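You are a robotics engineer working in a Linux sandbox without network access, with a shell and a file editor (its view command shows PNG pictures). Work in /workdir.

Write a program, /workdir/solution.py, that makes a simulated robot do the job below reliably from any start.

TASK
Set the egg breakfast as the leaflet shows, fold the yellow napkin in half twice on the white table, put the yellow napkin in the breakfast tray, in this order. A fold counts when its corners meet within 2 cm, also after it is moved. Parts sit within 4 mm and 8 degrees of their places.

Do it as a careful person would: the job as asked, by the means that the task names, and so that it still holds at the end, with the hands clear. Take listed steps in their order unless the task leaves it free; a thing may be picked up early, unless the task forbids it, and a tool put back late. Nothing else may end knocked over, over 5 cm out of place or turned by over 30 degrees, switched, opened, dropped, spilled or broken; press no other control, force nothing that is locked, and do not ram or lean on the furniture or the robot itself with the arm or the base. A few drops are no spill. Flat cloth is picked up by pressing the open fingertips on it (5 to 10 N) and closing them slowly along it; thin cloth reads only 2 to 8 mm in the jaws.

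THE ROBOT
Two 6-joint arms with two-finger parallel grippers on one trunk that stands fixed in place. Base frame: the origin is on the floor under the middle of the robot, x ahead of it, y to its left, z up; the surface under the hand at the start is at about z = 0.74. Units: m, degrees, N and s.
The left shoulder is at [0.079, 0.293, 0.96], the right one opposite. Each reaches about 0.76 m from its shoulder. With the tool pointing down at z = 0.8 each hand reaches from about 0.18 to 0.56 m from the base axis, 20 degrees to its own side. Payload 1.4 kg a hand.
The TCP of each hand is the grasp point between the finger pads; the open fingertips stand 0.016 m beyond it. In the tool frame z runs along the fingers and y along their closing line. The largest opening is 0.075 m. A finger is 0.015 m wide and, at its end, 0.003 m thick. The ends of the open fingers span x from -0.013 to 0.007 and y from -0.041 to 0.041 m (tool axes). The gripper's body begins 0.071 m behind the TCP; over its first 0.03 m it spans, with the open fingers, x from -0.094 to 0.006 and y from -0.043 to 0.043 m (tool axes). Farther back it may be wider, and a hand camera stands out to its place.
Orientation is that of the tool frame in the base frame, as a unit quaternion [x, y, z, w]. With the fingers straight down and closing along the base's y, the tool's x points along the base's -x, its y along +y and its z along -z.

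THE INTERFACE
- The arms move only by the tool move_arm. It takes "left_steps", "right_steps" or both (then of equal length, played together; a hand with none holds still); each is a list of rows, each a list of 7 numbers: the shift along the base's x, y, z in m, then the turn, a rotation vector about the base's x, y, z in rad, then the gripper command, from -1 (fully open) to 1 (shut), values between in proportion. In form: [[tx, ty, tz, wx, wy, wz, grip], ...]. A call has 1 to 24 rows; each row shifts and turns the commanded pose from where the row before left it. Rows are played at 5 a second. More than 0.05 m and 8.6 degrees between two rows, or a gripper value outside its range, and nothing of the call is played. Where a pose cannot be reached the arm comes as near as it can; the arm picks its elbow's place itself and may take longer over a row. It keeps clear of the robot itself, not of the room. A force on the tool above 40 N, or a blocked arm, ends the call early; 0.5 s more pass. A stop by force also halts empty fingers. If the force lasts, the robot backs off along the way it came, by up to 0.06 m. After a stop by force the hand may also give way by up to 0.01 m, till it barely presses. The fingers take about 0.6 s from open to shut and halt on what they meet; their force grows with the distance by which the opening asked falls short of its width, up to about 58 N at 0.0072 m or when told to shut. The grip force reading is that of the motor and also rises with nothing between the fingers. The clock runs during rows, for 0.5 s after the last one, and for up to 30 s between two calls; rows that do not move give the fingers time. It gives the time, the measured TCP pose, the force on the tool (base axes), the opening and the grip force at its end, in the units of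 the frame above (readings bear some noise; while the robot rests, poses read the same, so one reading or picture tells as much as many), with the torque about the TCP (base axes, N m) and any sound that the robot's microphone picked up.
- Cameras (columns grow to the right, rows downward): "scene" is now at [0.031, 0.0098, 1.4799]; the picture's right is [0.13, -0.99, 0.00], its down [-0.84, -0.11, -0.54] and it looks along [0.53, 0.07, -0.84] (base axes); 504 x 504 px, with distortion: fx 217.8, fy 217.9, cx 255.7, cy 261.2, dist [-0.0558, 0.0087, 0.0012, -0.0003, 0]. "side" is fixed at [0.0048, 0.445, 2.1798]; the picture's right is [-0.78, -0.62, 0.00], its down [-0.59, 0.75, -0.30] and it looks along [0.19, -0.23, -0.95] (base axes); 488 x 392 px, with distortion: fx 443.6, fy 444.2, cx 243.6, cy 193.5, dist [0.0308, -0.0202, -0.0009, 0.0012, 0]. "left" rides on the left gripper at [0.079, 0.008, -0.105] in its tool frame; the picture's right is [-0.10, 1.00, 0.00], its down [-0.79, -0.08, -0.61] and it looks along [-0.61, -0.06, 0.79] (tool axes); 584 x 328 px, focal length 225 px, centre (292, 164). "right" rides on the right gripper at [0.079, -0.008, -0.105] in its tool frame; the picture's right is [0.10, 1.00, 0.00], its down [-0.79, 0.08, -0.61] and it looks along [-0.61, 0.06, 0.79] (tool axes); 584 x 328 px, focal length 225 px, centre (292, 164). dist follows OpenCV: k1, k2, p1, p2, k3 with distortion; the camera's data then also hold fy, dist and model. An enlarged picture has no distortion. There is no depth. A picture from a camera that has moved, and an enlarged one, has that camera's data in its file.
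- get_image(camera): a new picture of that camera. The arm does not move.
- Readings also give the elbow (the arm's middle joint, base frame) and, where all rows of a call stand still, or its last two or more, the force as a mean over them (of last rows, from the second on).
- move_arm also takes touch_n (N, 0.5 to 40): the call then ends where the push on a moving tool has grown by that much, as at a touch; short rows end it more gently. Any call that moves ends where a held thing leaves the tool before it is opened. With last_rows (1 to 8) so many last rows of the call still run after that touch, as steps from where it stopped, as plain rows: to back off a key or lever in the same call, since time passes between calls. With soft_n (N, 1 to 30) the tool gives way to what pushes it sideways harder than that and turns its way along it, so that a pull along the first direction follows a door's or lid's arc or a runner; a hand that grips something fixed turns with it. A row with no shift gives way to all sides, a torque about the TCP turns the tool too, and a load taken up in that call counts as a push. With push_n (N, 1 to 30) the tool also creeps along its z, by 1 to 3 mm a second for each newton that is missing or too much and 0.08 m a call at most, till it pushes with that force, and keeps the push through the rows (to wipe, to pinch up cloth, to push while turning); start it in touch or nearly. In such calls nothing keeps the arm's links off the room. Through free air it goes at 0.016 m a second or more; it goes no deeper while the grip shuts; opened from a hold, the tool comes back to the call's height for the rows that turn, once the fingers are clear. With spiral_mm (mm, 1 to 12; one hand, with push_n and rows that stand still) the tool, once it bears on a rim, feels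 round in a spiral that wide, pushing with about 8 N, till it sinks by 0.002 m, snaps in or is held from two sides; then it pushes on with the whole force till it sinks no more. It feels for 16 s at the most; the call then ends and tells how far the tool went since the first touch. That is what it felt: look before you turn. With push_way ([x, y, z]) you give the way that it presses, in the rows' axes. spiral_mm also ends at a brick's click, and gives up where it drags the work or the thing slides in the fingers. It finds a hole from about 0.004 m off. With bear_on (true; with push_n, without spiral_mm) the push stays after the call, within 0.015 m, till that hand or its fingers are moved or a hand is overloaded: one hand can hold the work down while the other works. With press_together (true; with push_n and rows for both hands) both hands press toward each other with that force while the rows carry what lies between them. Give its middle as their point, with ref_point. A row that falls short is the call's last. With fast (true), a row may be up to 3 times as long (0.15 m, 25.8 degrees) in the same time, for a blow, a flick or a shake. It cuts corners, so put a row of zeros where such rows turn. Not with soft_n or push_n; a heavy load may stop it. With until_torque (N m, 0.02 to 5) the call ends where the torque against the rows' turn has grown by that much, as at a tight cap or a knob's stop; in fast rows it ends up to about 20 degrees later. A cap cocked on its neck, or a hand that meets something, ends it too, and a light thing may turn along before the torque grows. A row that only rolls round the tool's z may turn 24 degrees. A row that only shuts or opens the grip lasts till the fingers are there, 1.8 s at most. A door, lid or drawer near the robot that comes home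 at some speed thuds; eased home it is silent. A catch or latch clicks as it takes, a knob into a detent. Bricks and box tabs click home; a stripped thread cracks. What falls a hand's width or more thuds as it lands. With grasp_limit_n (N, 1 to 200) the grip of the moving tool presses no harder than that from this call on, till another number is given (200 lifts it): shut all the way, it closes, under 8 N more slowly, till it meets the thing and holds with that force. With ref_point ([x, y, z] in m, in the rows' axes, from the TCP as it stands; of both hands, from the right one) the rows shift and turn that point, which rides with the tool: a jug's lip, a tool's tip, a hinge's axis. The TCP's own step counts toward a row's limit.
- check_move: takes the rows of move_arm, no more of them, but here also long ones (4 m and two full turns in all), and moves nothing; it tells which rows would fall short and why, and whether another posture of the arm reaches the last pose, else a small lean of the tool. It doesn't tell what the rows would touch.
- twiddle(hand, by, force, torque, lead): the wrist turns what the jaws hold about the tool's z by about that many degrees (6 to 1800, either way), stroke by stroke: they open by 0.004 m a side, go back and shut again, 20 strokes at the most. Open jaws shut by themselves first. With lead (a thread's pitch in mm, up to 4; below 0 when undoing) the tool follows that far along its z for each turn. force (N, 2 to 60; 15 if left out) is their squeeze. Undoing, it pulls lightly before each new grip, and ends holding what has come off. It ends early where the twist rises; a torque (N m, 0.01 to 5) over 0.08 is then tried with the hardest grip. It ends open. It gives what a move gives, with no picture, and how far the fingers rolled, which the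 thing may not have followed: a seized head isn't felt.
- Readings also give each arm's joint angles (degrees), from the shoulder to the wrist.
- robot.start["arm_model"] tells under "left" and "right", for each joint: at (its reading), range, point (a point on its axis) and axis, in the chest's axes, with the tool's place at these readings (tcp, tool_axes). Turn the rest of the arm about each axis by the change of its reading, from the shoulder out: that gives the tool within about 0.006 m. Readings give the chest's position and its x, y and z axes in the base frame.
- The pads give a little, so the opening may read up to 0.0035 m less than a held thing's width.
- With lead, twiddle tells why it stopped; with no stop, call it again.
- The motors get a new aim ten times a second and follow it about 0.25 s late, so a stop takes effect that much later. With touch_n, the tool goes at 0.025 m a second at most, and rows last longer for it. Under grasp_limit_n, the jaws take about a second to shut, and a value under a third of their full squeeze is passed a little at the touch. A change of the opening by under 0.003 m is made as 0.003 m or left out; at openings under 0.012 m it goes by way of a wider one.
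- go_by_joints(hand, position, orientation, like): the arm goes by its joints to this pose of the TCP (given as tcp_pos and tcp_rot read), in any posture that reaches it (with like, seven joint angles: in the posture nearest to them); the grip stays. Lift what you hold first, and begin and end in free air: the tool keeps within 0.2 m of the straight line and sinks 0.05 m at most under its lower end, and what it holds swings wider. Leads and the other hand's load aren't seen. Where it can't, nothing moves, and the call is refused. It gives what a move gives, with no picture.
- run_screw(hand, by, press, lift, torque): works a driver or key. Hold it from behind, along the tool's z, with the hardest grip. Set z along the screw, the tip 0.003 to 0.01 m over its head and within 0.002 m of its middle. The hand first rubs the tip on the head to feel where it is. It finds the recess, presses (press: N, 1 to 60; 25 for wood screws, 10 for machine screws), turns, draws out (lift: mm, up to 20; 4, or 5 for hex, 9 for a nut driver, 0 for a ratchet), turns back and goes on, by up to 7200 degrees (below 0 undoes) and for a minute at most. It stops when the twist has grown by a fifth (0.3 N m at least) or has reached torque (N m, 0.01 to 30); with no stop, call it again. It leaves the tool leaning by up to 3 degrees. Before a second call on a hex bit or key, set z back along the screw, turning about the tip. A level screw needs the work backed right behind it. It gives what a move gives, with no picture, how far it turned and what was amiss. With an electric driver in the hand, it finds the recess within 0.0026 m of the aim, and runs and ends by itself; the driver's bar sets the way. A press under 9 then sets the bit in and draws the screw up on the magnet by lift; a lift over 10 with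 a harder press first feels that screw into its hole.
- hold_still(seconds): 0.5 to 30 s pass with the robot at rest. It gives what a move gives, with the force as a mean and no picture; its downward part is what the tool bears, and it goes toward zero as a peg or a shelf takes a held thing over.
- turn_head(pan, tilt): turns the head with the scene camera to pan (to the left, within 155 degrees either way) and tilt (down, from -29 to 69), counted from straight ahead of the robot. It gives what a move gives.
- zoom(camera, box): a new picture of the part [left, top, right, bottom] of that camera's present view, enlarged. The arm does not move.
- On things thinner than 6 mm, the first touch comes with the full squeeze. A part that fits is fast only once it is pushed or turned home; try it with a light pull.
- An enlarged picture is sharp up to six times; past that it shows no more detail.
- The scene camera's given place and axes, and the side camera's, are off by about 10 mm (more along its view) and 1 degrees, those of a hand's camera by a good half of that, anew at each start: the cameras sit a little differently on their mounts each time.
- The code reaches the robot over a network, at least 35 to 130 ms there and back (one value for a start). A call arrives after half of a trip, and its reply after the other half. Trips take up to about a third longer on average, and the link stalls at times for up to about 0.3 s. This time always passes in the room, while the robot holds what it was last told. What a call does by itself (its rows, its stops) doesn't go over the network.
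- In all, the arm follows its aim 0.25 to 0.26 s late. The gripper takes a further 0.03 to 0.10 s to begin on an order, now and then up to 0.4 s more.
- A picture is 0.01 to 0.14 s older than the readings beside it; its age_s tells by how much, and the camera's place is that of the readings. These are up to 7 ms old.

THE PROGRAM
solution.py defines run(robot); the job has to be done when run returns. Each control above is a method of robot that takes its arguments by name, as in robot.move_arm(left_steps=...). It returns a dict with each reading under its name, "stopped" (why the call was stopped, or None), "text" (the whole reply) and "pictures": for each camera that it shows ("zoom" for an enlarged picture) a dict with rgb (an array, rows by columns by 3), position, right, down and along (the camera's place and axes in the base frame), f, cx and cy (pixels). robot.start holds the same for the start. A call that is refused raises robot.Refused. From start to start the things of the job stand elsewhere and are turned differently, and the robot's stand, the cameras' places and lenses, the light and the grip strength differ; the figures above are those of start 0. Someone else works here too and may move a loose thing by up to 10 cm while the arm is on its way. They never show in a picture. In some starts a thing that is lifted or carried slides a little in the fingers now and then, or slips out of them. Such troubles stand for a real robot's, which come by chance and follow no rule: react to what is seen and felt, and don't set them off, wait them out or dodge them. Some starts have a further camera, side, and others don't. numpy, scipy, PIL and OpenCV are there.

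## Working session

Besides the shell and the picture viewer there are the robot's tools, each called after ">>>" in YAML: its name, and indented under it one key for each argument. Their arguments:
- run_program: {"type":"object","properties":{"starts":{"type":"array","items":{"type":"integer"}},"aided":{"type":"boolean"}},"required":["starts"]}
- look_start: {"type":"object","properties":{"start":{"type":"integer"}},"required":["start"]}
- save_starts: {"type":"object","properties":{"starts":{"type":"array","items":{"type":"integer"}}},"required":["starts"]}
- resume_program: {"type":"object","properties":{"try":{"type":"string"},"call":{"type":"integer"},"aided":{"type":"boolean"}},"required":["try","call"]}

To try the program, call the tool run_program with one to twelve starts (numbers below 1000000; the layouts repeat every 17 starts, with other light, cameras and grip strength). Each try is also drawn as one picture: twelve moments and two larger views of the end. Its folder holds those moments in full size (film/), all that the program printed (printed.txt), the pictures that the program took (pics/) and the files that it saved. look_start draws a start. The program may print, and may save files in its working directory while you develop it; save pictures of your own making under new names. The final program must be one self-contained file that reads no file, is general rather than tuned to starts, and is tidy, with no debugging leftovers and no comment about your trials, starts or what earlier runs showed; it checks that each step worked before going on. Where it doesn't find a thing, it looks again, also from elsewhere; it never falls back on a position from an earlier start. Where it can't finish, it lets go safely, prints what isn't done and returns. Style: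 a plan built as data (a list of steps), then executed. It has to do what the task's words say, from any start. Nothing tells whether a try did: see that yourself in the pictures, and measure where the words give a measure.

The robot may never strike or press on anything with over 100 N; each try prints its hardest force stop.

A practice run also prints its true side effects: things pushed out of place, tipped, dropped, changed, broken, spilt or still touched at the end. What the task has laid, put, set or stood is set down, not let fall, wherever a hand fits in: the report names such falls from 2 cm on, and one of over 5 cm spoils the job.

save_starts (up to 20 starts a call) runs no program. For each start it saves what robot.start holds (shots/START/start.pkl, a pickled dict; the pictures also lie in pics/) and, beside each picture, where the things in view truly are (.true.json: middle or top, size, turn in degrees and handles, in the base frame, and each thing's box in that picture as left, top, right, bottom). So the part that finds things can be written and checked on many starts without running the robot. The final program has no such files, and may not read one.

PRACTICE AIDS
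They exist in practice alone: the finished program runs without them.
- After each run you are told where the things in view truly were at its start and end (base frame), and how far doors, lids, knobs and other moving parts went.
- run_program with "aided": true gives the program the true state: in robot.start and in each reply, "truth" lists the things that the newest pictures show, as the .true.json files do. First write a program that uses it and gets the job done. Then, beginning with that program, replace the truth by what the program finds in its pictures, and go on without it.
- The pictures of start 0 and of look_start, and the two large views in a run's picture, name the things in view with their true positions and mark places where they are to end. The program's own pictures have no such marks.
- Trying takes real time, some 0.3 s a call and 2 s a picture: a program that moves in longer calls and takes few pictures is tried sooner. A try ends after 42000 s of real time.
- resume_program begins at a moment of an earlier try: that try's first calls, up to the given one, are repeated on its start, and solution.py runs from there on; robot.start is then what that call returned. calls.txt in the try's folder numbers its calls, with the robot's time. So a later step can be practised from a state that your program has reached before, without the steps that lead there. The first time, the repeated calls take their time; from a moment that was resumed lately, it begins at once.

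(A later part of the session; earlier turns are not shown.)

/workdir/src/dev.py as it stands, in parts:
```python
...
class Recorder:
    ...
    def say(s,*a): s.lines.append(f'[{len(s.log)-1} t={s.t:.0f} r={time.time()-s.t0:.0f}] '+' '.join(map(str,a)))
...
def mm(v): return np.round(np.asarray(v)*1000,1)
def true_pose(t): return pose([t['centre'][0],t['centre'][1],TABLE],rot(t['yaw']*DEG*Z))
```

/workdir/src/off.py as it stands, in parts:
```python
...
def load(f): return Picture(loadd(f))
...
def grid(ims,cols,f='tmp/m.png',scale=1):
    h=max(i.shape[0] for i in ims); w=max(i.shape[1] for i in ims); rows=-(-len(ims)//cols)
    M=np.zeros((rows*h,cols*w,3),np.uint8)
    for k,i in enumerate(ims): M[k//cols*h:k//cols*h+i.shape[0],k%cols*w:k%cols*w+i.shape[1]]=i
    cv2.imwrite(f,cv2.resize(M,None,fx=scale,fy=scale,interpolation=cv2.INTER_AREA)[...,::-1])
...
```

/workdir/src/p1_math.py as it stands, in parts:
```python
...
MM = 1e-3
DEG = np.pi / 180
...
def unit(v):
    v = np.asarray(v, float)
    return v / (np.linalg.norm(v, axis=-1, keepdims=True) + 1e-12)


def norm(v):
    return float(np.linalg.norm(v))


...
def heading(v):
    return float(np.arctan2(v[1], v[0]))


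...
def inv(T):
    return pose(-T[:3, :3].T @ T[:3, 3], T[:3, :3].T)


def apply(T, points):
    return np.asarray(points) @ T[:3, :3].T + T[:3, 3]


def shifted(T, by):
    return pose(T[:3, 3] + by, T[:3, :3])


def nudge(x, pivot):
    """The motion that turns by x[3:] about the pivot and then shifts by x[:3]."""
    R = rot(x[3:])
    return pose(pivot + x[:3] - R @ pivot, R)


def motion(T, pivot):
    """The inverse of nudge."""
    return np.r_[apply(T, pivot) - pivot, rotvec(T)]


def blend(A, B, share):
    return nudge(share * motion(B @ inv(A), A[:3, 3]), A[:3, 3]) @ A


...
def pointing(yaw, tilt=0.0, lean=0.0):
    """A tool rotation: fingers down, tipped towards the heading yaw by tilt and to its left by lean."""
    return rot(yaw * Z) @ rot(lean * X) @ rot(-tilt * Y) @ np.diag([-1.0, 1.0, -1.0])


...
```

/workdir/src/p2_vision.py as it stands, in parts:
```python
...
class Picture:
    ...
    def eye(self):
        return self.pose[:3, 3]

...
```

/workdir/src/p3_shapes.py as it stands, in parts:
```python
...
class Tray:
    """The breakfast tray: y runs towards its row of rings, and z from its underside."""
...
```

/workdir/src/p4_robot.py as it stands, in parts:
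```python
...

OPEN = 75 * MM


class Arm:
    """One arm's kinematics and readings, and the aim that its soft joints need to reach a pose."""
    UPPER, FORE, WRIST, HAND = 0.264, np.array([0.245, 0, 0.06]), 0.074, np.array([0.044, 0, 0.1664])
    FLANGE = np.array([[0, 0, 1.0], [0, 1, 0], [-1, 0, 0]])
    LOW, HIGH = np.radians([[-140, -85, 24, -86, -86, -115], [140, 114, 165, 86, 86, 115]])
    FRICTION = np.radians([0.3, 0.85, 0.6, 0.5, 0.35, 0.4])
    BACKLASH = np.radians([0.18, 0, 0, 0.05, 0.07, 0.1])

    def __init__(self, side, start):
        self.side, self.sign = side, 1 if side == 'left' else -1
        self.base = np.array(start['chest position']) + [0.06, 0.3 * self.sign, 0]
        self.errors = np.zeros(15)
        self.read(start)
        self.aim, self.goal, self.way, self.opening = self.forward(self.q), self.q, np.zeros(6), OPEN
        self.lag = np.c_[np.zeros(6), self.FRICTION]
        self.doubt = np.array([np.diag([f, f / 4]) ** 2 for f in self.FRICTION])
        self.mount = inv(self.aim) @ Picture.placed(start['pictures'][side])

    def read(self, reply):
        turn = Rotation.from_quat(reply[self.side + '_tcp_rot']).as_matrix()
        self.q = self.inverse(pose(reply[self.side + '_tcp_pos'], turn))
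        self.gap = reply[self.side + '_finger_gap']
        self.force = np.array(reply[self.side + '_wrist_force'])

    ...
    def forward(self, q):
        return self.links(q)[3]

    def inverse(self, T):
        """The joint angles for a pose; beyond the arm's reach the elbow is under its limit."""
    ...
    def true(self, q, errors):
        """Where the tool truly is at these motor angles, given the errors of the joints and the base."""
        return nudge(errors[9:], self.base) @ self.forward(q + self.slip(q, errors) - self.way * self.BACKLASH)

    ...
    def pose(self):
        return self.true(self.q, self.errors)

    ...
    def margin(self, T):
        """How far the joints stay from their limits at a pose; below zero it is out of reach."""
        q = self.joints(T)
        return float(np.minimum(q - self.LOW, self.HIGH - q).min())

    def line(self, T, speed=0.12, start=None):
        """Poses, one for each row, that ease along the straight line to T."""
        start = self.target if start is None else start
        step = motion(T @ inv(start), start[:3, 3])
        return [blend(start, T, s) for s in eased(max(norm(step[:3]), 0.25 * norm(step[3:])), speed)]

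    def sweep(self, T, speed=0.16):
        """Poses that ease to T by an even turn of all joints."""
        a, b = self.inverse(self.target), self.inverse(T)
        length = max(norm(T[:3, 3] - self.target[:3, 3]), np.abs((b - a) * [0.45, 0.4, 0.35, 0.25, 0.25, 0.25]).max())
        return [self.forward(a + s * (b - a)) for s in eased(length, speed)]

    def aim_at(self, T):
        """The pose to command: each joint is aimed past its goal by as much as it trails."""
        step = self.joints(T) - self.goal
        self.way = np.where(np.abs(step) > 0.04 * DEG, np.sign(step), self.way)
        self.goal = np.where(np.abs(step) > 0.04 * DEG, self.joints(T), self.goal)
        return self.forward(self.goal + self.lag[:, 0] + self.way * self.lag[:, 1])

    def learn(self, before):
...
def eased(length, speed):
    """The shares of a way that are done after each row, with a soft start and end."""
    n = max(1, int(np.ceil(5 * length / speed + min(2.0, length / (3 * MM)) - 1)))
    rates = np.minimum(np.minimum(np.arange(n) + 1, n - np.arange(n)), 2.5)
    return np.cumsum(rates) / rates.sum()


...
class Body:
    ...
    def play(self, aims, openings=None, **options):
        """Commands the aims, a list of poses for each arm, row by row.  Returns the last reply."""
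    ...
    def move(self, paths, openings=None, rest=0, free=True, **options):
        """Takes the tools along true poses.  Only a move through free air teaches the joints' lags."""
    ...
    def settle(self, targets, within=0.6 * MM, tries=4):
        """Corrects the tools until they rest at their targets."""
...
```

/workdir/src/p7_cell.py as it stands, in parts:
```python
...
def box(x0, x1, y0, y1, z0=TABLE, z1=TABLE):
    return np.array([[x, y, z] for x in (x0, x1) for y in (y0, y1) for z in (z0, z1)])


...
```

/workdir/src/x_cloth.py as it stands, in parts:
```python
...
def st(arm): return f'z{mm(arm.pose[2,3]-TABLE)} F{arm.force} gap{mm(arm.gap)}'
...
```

View /workdir/tmp/m.png

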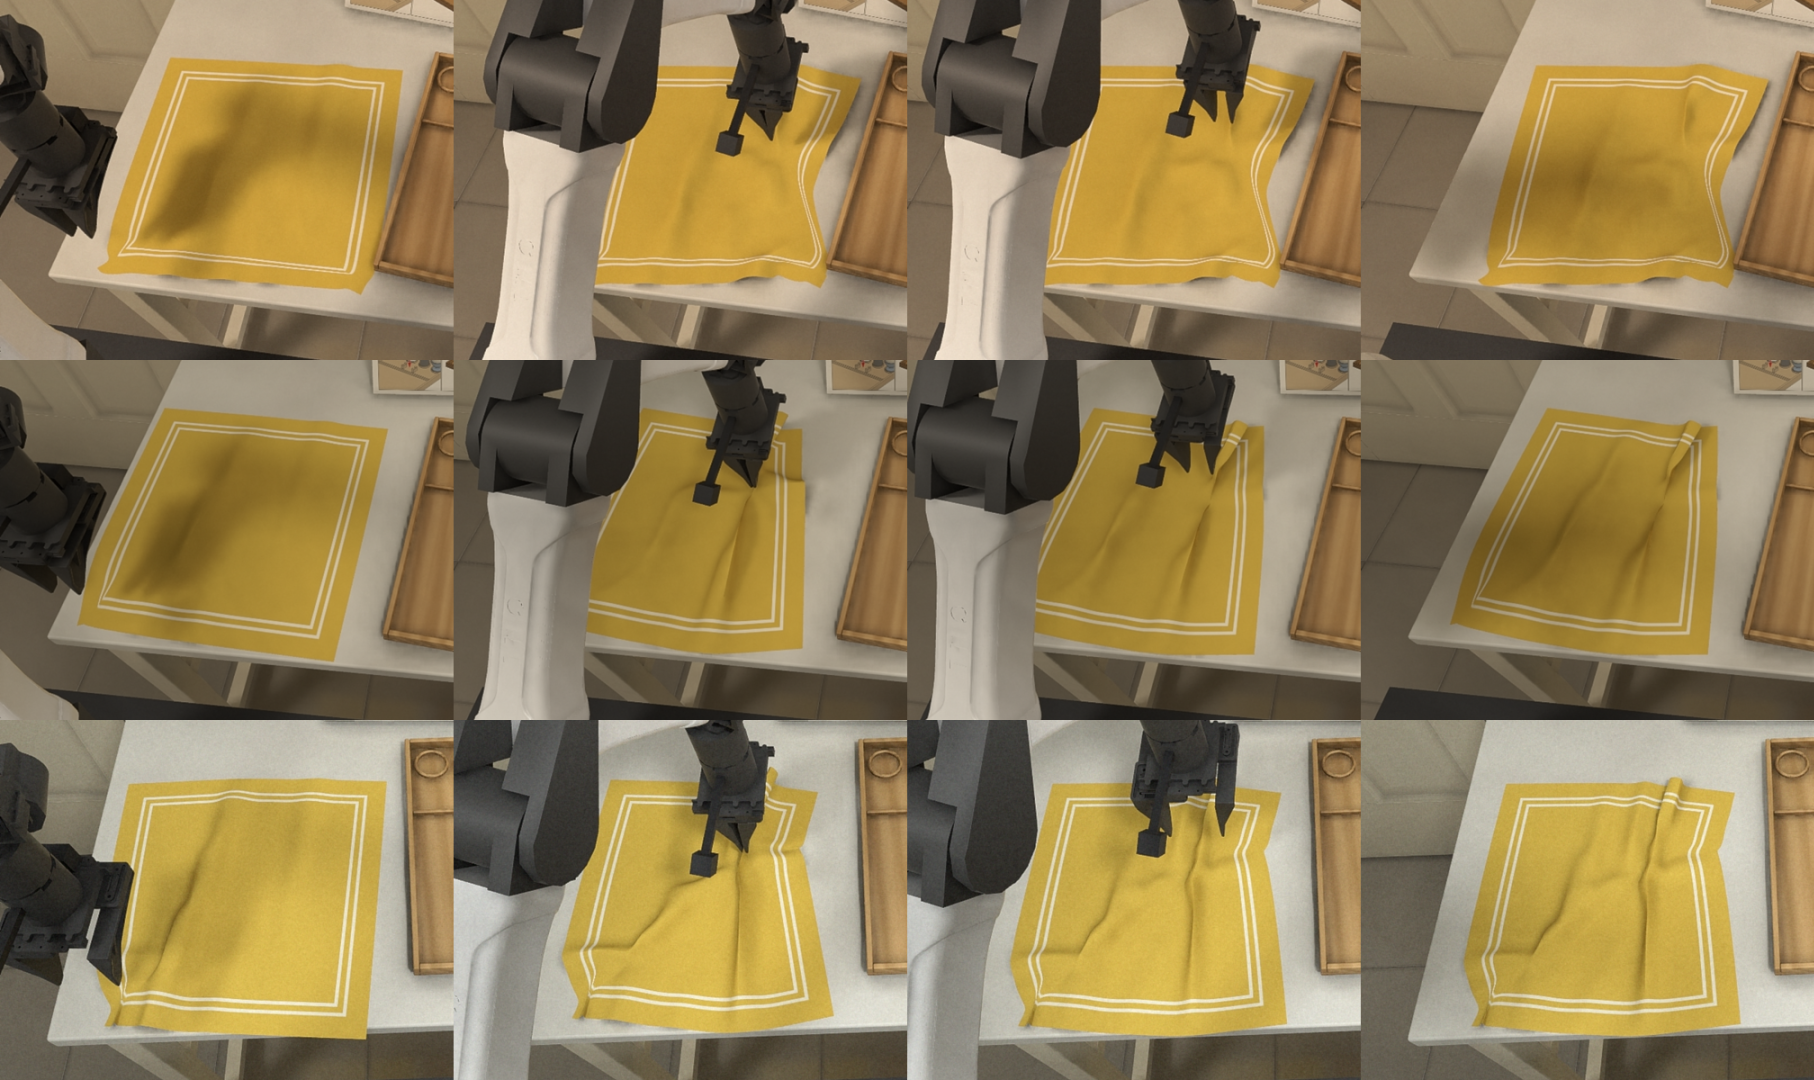

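```bash
cd /workdir; cat > tmp/v.py <<'E'
exec(open('src/off.py').read())
ims=[]
for s,k in ((2,0),(5,0),(3,0),(0,0),(0,4),(4,4)):
    F=sorted(glob.glob(f'runs/009_start{s}/pics/*.png'))[8:]
    im=cv2.imread(F[k])[...,::-1]; g=cv2.createCLAHE(3,(3,3)).apply(cv2.GaussianBlur(im[...,0].copy(),(0,0),1.2))
    ims.append(cv2.resize(np.dstack([g,g,im[...,2]]),None,fx=1.5,fy=1.5))
grid(ims,2)
E
python3 tmp/v.py
```

```text
(no output)
```

View /workdir/tmp/m.png

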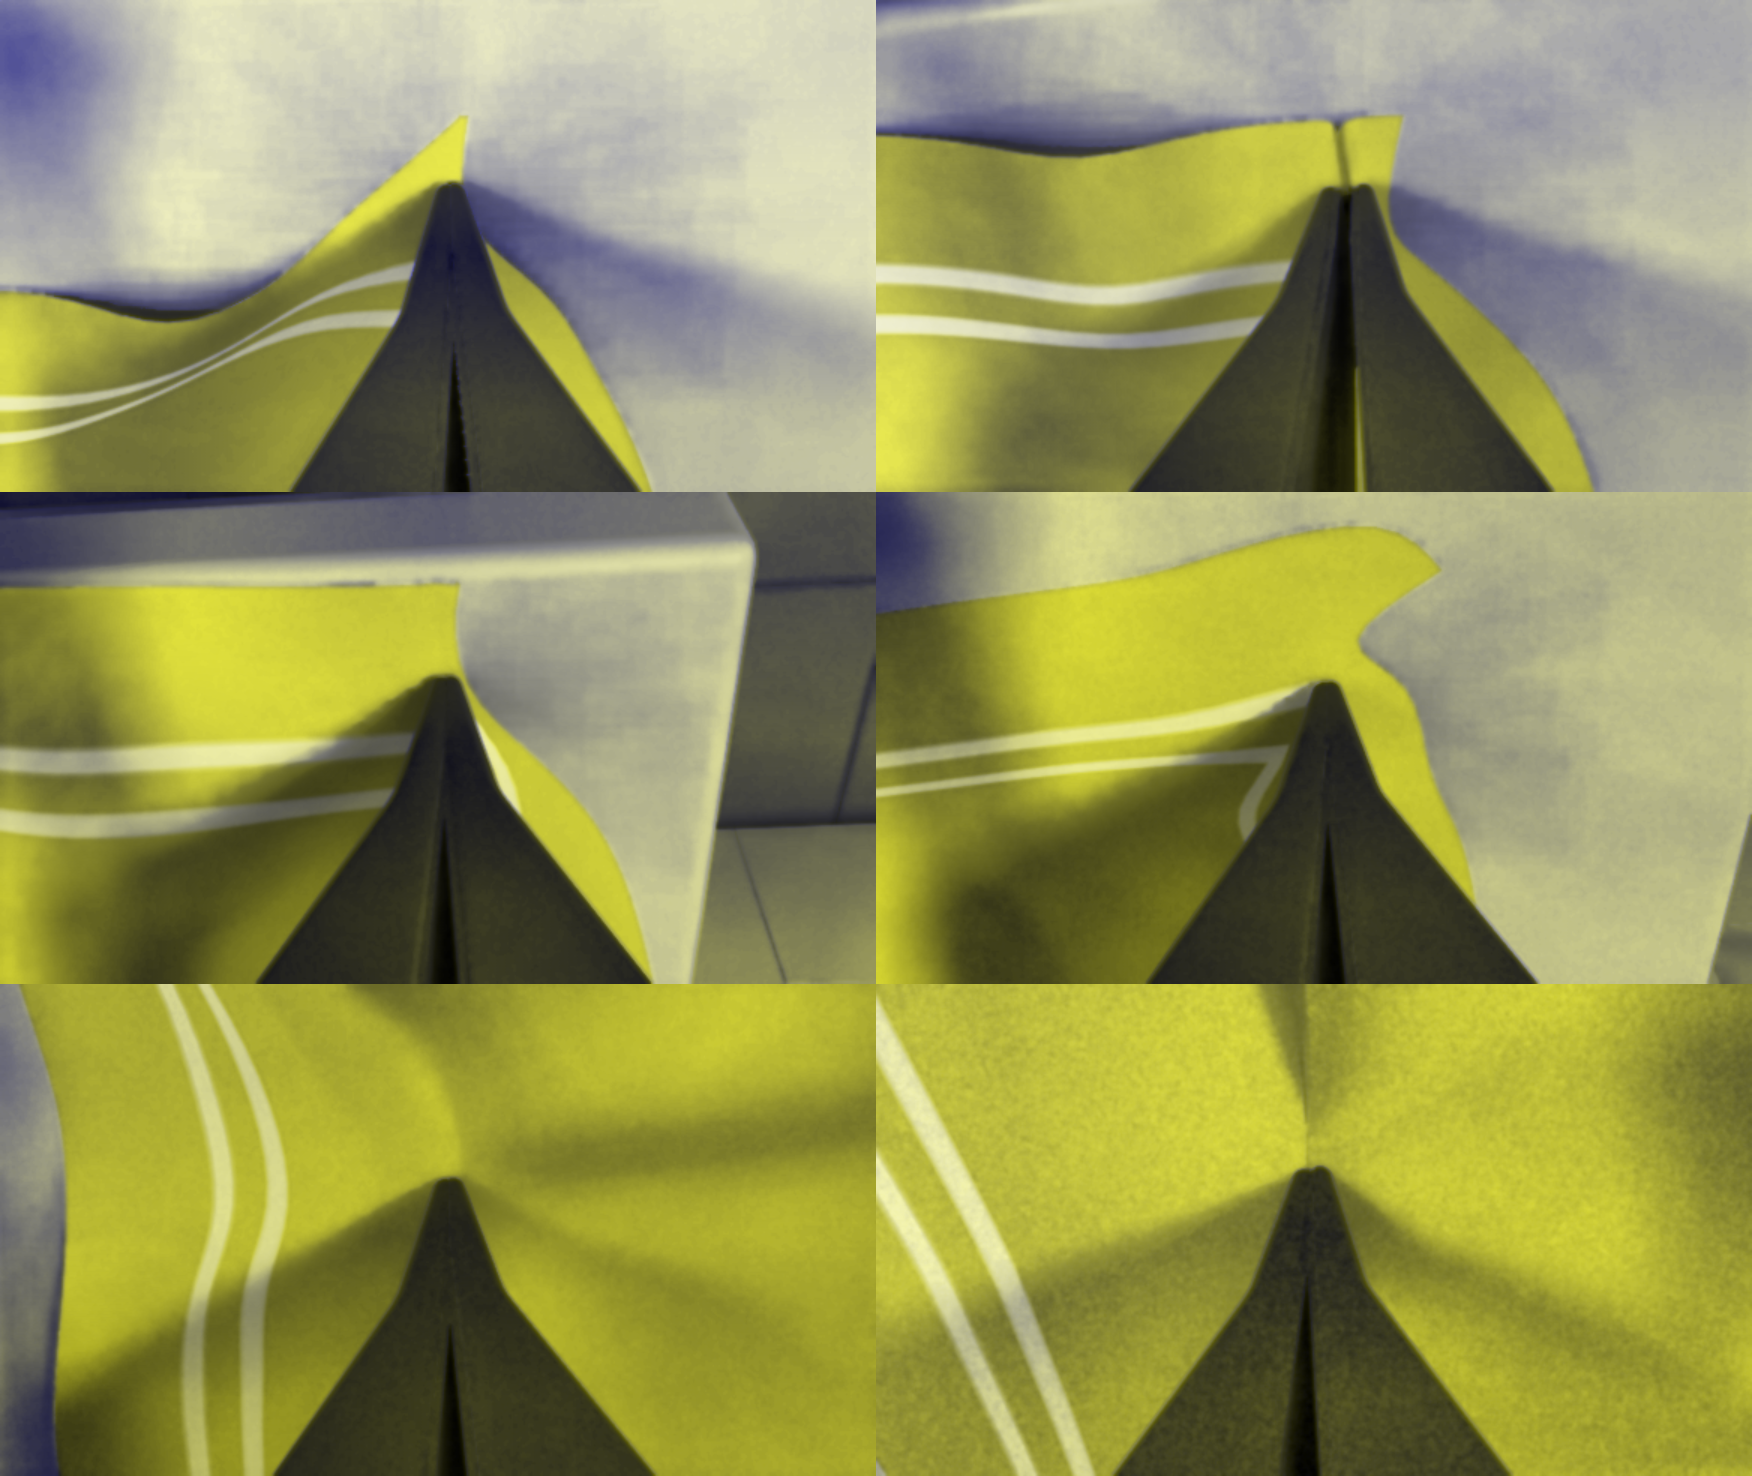

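```bash
cd /workdir
cat > tmp/kp.py <<'E'
exec(open('src/off.py').read())
rows=[]
for s in range(6):
    L=pickle.load(open(f'runs/008_start{s}/log.pkl','rb')); st=pickle.load(open(f'shots/{s}/start.pkl','rb'))
    A={h:Arm(h,st) for h in('left','right')}
    for n,k,r in L[1:]:
        if n!='move_arm': continue
        for h,a in A.items():
            if h+'_steps' in k:
                for row in k[h+'_steps']: a.aim=nudge(np.array(row[:6]),a.aim[:3,3])@a.aim
                if np.abs(np.array(k[h+'_steps'][-1][:6])).max()>1e-6: continue
                a.read(r); T=a.forward(a.q)
                J=np.array([motion(a.forward(a.q+1e-5*e)@inv(T),T[:3,3]) for e in np.eye(6)]).T/1e-5
                tau=J.T@np.r_[r[h+'_wrist_force'],r[h+'_torque']]
                rows.append((s*2+(h=='left'),a.inverse(a.aim)-a.q,tau))
g=np.array([r[0] for r in rows]); d=np.array([r[1] for r in rows]); t=np.array([r[2] for r in rows])
for j in range(6):
    M=np.c_[d[:,j],np.eye(12)[g]]; x=np.linalg.lstsq(M,-t[:,j],rcond=None)[0]
    print(j+1,'kp',x[0].round(1),'res',(M@x+t[:,j]).std().round(3),'tau sd',t[:,j].std().round(3),'per arm',np.array([np.polyfit(d[g==i,j],-t[g==i,j],1)[0] for i in range(12)]).round(0), 'const',np.degrees(x[1:]/x[0]).round(2)[:6])
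E
python3 tmp/kp.py
```

```text
1 kp 55.8 res 0.324 tau sd 0.444 per arm [ 40.  46.  66.  42.  43.  65.  63.  86.  33.  54.  70. 103.] const [ 0.18  0.25  0.12  0.14  0.02 -0.1 ]
2 kp -36.5 res 0.451 tau sd 0.697 per arm [-37. -22. -41. -33. -46. -32. -39. -55. -44. -27. -31. -36.] const [ 0.42 -0.38  0.35  0.21  0.44  0.44]
3 kp 117.6 res 0.993 tau sd 1.785 per arm [117. 126. 141. 135. 169.  99. 134. 147. 144. 142.  86.  71.] const [-0.05  0.19  0.24  0.07 -0.19  0.39]
4 kp -113.0 res 0.774 tau sd 1.336 per arm [-123. -117. -129. -133. -137. -103. -132. -124. -153. -112.  -38. -114.] const [ 0.4   0.13 -0.    0.17  0.29 -0.05]
5 kp -3.4 res 0.119 tau sd 0.125 per arm [ 1. -4. -9.  6. -5. -8.  4. -3. -3. -7. -4. -4.] const [-0.58 -0.61  0.02 -0.05  0.59  0.7 ]
6 kp 10.1 res 0.129 tau sd 0.158 per arm [ 9.  6. 10.  8.  6.  9. 16. 18.  9.  5.  8. 25.] const [ 0.14 -0.06  0.33  0.21 -0.07 -0.13]
```

```bash
cd /workdir; python3 - <<'E'
f='/workdir/src/p4_robot.py'; s=open(f).read()
s=s.replace("""    BACKLASH =""","""    STIFFNESS = np.array([80, 80, 80, 10, 10, 10])
    BACKLASH =""")
s=s.replace("""self.forward(self.q), self.q, np.zeros(6), OPEN
""","""self.forward(self.q), self.q, np.zeros(6), OPEN
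        self.push = np.zeros(3)
""")
s=s.replace("""        return self.forward(self.goal + self.lag[:, 0] + self.way * self.lag[:, 1])
""","""        return self.forward(self.goal + self.lag[:, 0] + self.way * self.lag[:, 1] + self.give(self.goal))

    def give(self, q):
        \"\"\"How far the joints give way when the fingertips exert the push.\"\"\"
        if not self.push.any():
            return np.zeros(6)
        tips = np.array([apply(self.forward(q + step), TIP) for step in 1e-5 * np.eye(7, 6)])
        return (tips[:6] - tips[6]) / 1e-5 @ self.push / self.STIFFNESS
""")
s=s.replace("OPEN = 75 * MM\n","OPEN = 75 * MM\nTIP = 16 * MM * Z\n")
open(f,'w').write(s)
E
cat >> src/x_cloth.py <<'E'
def hand(point,yaw,tilt,lean=0.):
    R=pointing(yaw,tilt,lean); return pose(point-R@np.array([np.clip(tilt/.3,0,1)*6*MM,0,16*MM]),R)
def least_tilt(arm,keys,start=0):
    for t in np.arange(start,62,2.5)*DEG:
        if min(arm.margin(hand(p,yaw,t,lean)) for p,yaw,lean in keys)>2.5*DEG: return t
    return None
def press(body,Ts,force):
    for k in (1/3,2/3,1):
        pass
    aims={a:[] for a in Ts}
    for a,T in Ts.items():
        path=a.line(T,.03)
        aims[a]=[a.aim_at(P) for P in path]
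        for k in (.33,.66,1,1,1): a.push=-k*force*Z; aims[a].append(a.aim_at(T))
    return body.play(aims)
def pinch2(c,Ts,force=7,opening=OPEN,step=5*MM,ends=None):
    body=c.body; robot=body.robot
    body.move({a:a.sweep(shifted(T,.07*Z)) for a,T in Ts.items()},{a:[opening] for a in Ts})
    low={a:shifted(T,10*MM*Z) for a,T in Ts.items()}
    body.move({a:a.line(T,.08) for a,T in low.items()},rest=1); body.settle(low,1.5*MM,3)
    rep=lambda n,r:[robot.say(n,a.side,st(a),mm(motion(a.pose@inv(T),apply(T,TIP))),r[a.side+'_gripper_force']) for a,T in Ts.items()]
    rep('pressed',press(body,Ts,force))
    n=int(opening/step)
    aims={a:[a.aim_at(blend(T,ends[a],(k+1)/n)) if ends else a.aim for k in range(n)] for a,T in Ts.items()}
    r=body.play({a:v+v[-1:]*2 for a,v in aims.items()},{a:np.linspace(opening,0,n+1)[1:] for a in Ts})
    rep('closed',r)
    for a in Ts: a.push=np.zeros(3)
def through(keys,speed):
    """keys: list of param vectors (first 3 = position); returns eased samples"""
    keys=np.array(keys,float); s=np.r_[0,np.cumsum(np.maximum(np.linalg.norm(np.diff(keys[:,:3],axis=0),axis=1),.17*np.abs(np.diff(keys[:,3]))))]
    return np.array([np.interp(eased(s[-1],speed)*s[-1],s,k) for k in keys.T]).T
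def carry(c,keys,grips,speed=.08):
    """keys: [x,y,z,heading of the line right->left,lean,half,tilt left,tilt right]; grips: {arm:(side,flip)}"""
    rows=through(keys,speed); paths={}
    for a,(side,flip) in grips.items():
        paths[a]=[hand(r[:3]+side*r[5]*np.array([np.cos(r[3]),np.sin(r[3]),0]),r[3]+np.pi*flip,r[6+(a.side=='right')],r[4]*(-1 if flip else 1)) for r in rows]
        m=min(a.margin(T) for T in paths[a])
        if m<0: c.body.robot.say('margin',a.side,m/DEG)
    r=c.body.move(paths,free=False); c.body.robot.say('carried',[(a.side,st(a),mm(a.pose[:3,3]-paths[a][-1][:3,3])) for a in grips],r['stopped'])
E
cat > tmp/feas.py <<'E'
exec(open('src/off.py').read()); exec(open('src/dev.py').read()); exec(open('src/x_cloth.py').read())
for i in range(17):
    s=pickle.load(open(f'shots/{i}/start.pkl','rb')); L,R=Arm('left',s),Arm('right',s)
    tr=json.load(open(f'shots/{i}/pics/000_scene.true.json')); tr=tr if isinstance(tr,list) else tr['things']; g=lambda n:[t for t in tr if t['name']==n][0]
    K=np.array(g('yellow napkin')['own_corners']); T=true_pose(g('breakfast tray')); tb=g('white table')['centre']
    if np.argmax(K@[1,-1,0])!=0: K=K[[np.argmax(K@d) for d in ([1,-1,0],[1,1,0],[-1,1,0],[-1,-1,0])]]
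    r=(K[0]+K[3])/2; l=(K[1]+K[2])/2; e=unit(l-r); h=heading(e); r=r+.012*e; l=l-.012*e
    d=lambda t:None if t is None else round(t/DEG)
    tc=apply(T,box(-.12,.12,-.172,.172,0,0))
    print(i,'r',r[:2],'l',l[:2],'h',round(h/DEG),'tiltR',d(least_tilt(R,[(r,h,0)])),d(least_tilt(R,[(r,h,0),(r+.17*Z,h,0)])),'tiltL',d(least_tilt(L,[(l,h,0),(l+.17*Z,h,0)],-10)),d(least_tilt(L,[(l,h+np.pi,0),(l+.17*Z,h+np.pi,0)],-10)),
      'gap to tray',mm(np.abs(apply(inv(T),r)[0])-.12),'tray ymax',tc[:,1].max().round(3),'bed',apply(T,Tray.BED)[:2],'table near/left',round(tb[0]-.34,3),round(tb[1]+.7,2),'nap near',K[2:,0])
E
python3 tmp/feas.py
```

```text
Traceback (most recent call last):
  File "/workdir/tmp/feas.py", line 5, in <module>
    K=np.array(g('yellow napkin')['own_corners']); T=true_pose(g('breakfast tray')); tb=g('white table')['centre']
                                                                                        ~~~~~~~~~~~~~~~~^^^^^^^^^^
KeyError: 'centre'
```

```bash
cd /workdir && ls -la src tmp runs && cat build.sh && wc -l src/*.py
```

```text
runs:
total 88
drwxr-xr-x 22 agent agent 4096 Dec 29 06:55 .
drwxr-xr-x  8 agent agent 4096 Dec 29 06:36 ..
drwxr-xr-x  4 agent agent 4096 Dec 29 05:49 002_start0
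drwxr-xr-x  4 agent agent 4096 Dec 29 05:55 003_start0
drwxr-xr-x  4 agent agent 4096 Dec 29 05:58 004_start0
drwxr-xr-x  4 agent agent 4096 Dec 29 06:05 005_start0
drwxr-xr-x  4 agent agent 4096 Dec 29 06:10 006_start0
drwxr-xr-x  4 agent agent 4096 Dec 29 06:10 006_start14
drwxr-xr-x  4 agent agent 4096 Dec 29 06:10 006_start8
drwxr-xr-x  4 agent agent 4096 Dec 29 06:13 007_start0
drwxr-xr-x  4 agent agent 4096 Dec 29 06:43 008_start0
drwxr-xr-x  4 agent agent 4096 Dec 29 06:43 008_start1
drwxr-xr-x  4 agent agent 4096 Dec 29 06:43 008_start2
drwxr-xr-x  4 agent agent 4096 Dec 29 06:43 008_start3
drwxr-xr-x  4 agent agent 4096 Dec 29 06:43 008_start4
drwxr-xr-x  4 agent agent 4096 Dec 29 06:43 008_start5
drwxr-xr-x  4 agent agent 4096 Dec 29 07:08 009_start0
drwxr-xr-x  4 agent agent 4096 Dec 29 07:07 009_start1
drwxr-xr-x  4 agent agent 4096 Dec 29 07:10 009_start2
drwxr-xr-x  4 agent agent 4096 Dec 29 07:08 009_start3
drwxr-xr-x  4 agent agent 4096 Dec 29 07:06 009_start4
drwxr-xr-x  4 agent agent 4096 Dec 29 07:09 009_start5

src:
total 112
drwxr-xr-x 2 agent agent  4096 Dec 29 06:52 .
drwxr-xr-x 8 agent agent  4096 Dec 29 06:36 ..
-rw-r--r-- 1 agent agent  1424 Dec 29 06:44 dev.py
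-rw-r--r-- 1 agent agent  1525 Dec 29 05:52 e1.py
-rw-r--r-- 1 agent agent   969 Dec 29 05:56 e2.py
-rw-r--r-- 1 agent agent  1628 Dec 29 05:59 e3.py
-rw-r--r-- 1 agent agent  1243 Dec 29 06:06 e4.py
-rw-r--r-- 1 agent agent  1512 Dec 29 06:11 e5.py
-rw-r--r-- 1 agent agent  1096 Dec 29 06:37 e6.py
-rw-r--r-- 1 agent agent  1369 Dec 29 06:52 e7.py
-rw-r--r-- 1 agent agent  2639 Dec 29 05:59 exp_base.py
-rw-r--r-- 1 agent agent  1532 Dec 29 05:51 kin.py
-rw-r--r-- 1 agent agent  4901 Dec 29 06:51 off.py
-rw-r--r-- 1 agent agent  2767 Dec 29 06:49 p1_math.py
-rw-r--r-- 1 agent agent  7240 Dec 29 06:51 p2_vision.py
-rw-r--r-- 1 agent agent  7253 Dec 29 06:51 p3_shapes.py
-rw-r--r-- 1 agent agent 10949 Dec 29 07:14 p4_robot.py
-rw-r--r-- 1 agent agent  4845 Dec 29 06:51 p5_belief.py
-rw-r--r-- 1 agent agent  1778 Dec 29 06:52 p7_cell.py
-rw-r--r-- 1 agent agent  3857 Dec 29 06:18 vis0.py
-rw-r--r-- 1 agent agent  4367 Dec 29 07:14 x_cloth.py

tmp:
total 64900
drwxr-xr-x 2 agent agent     4096 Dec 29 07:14 .
drwxr-xr-x 8 agent agent     4096 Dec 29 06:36 ..
-rw-r--r-- 1 agent agent      654 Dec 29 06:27 a.py
-rw-r--r-- 1 agent agent      867 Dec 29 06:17 b.py
-rw-r--r-- 1 agent agent     2876 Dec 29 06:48 bat.py
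-rw-r--r-- 1 agent agent     2682 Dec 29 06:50 bat2.py
-rw-r--r-- 1 agent agent      606 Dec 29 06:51 bat3.py
-rw-r--r-- 1 agent agent     2248 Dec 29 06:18 c.py
-rw-r--r-- 1 agent agent    97084 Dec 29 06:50 cal.pkl
-rw-r--r-- 1 agent agent      602 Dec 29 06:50 close.pkl
-rw-r--r-- 1 agent agent     1036 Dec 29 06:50 ext.py
-rw-r--r-- 1 agent agent      597 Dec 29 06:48 ext2.py
-rw-r--r-- 1 agent agent     1196 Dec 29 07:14 feas.py
-rw-r--r-- 1 agent agent     2374 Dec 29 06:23 fing.pkl
-rw-r--r-- 1 agent agent     4584 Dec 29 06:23 fing.py
-rw-r--r-- 1 agent agent      605 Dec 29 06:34 k.py
-rw-r--r-- 1 agent agent     1219 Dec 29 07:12 kp.py
-rw-r--r-- 1 agent agent  2296700 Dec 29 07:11 m.png
-rw-r--r-- 1 agent agent  2683400 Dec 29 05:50 m2.png
-rw-r--r-- 1 agent agent     1576 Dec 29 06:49 sf.py
-rw-r--r-- 1 agent agent     1170 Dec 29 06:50 sf2.py
-rw-r--r-- 1 agent agent 61289370 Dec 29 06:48 traypics.pkl
-rw-r--r-- 1 agent agent      350 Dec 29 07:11 v.py
#!/bin/bash
cd /workdir
if [ -z "$1" ]; then cat src/p[0-9]*.py > solution.py; else cat src/p[0-9]*.py src/dev.py "$@" > solution.py; fi
python3 -c "import ast;ast.parse(open('solution.py').read())" && wc -l solution.py
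   28 src/dev.py
   25 src/e1.py
   22 src/e2.py
   31 src/e3.py
   23 src/e4.py
   23 src/e5.py
   22 src/e6.py
   22 src/e7.py
   52 src/exp_base.py
   32 src/kin.py
   78 src/off.py
  108 src/p1_math.py
  159 src/p2_vision.py
  140 src/p3_shapes.py
  223 src/p4_robot.py
   97 src/p5_belief.py
   43 src/p7_cell.py
   78 src/vis0.py
   78 src/x_cloth.py
 1284 total
```

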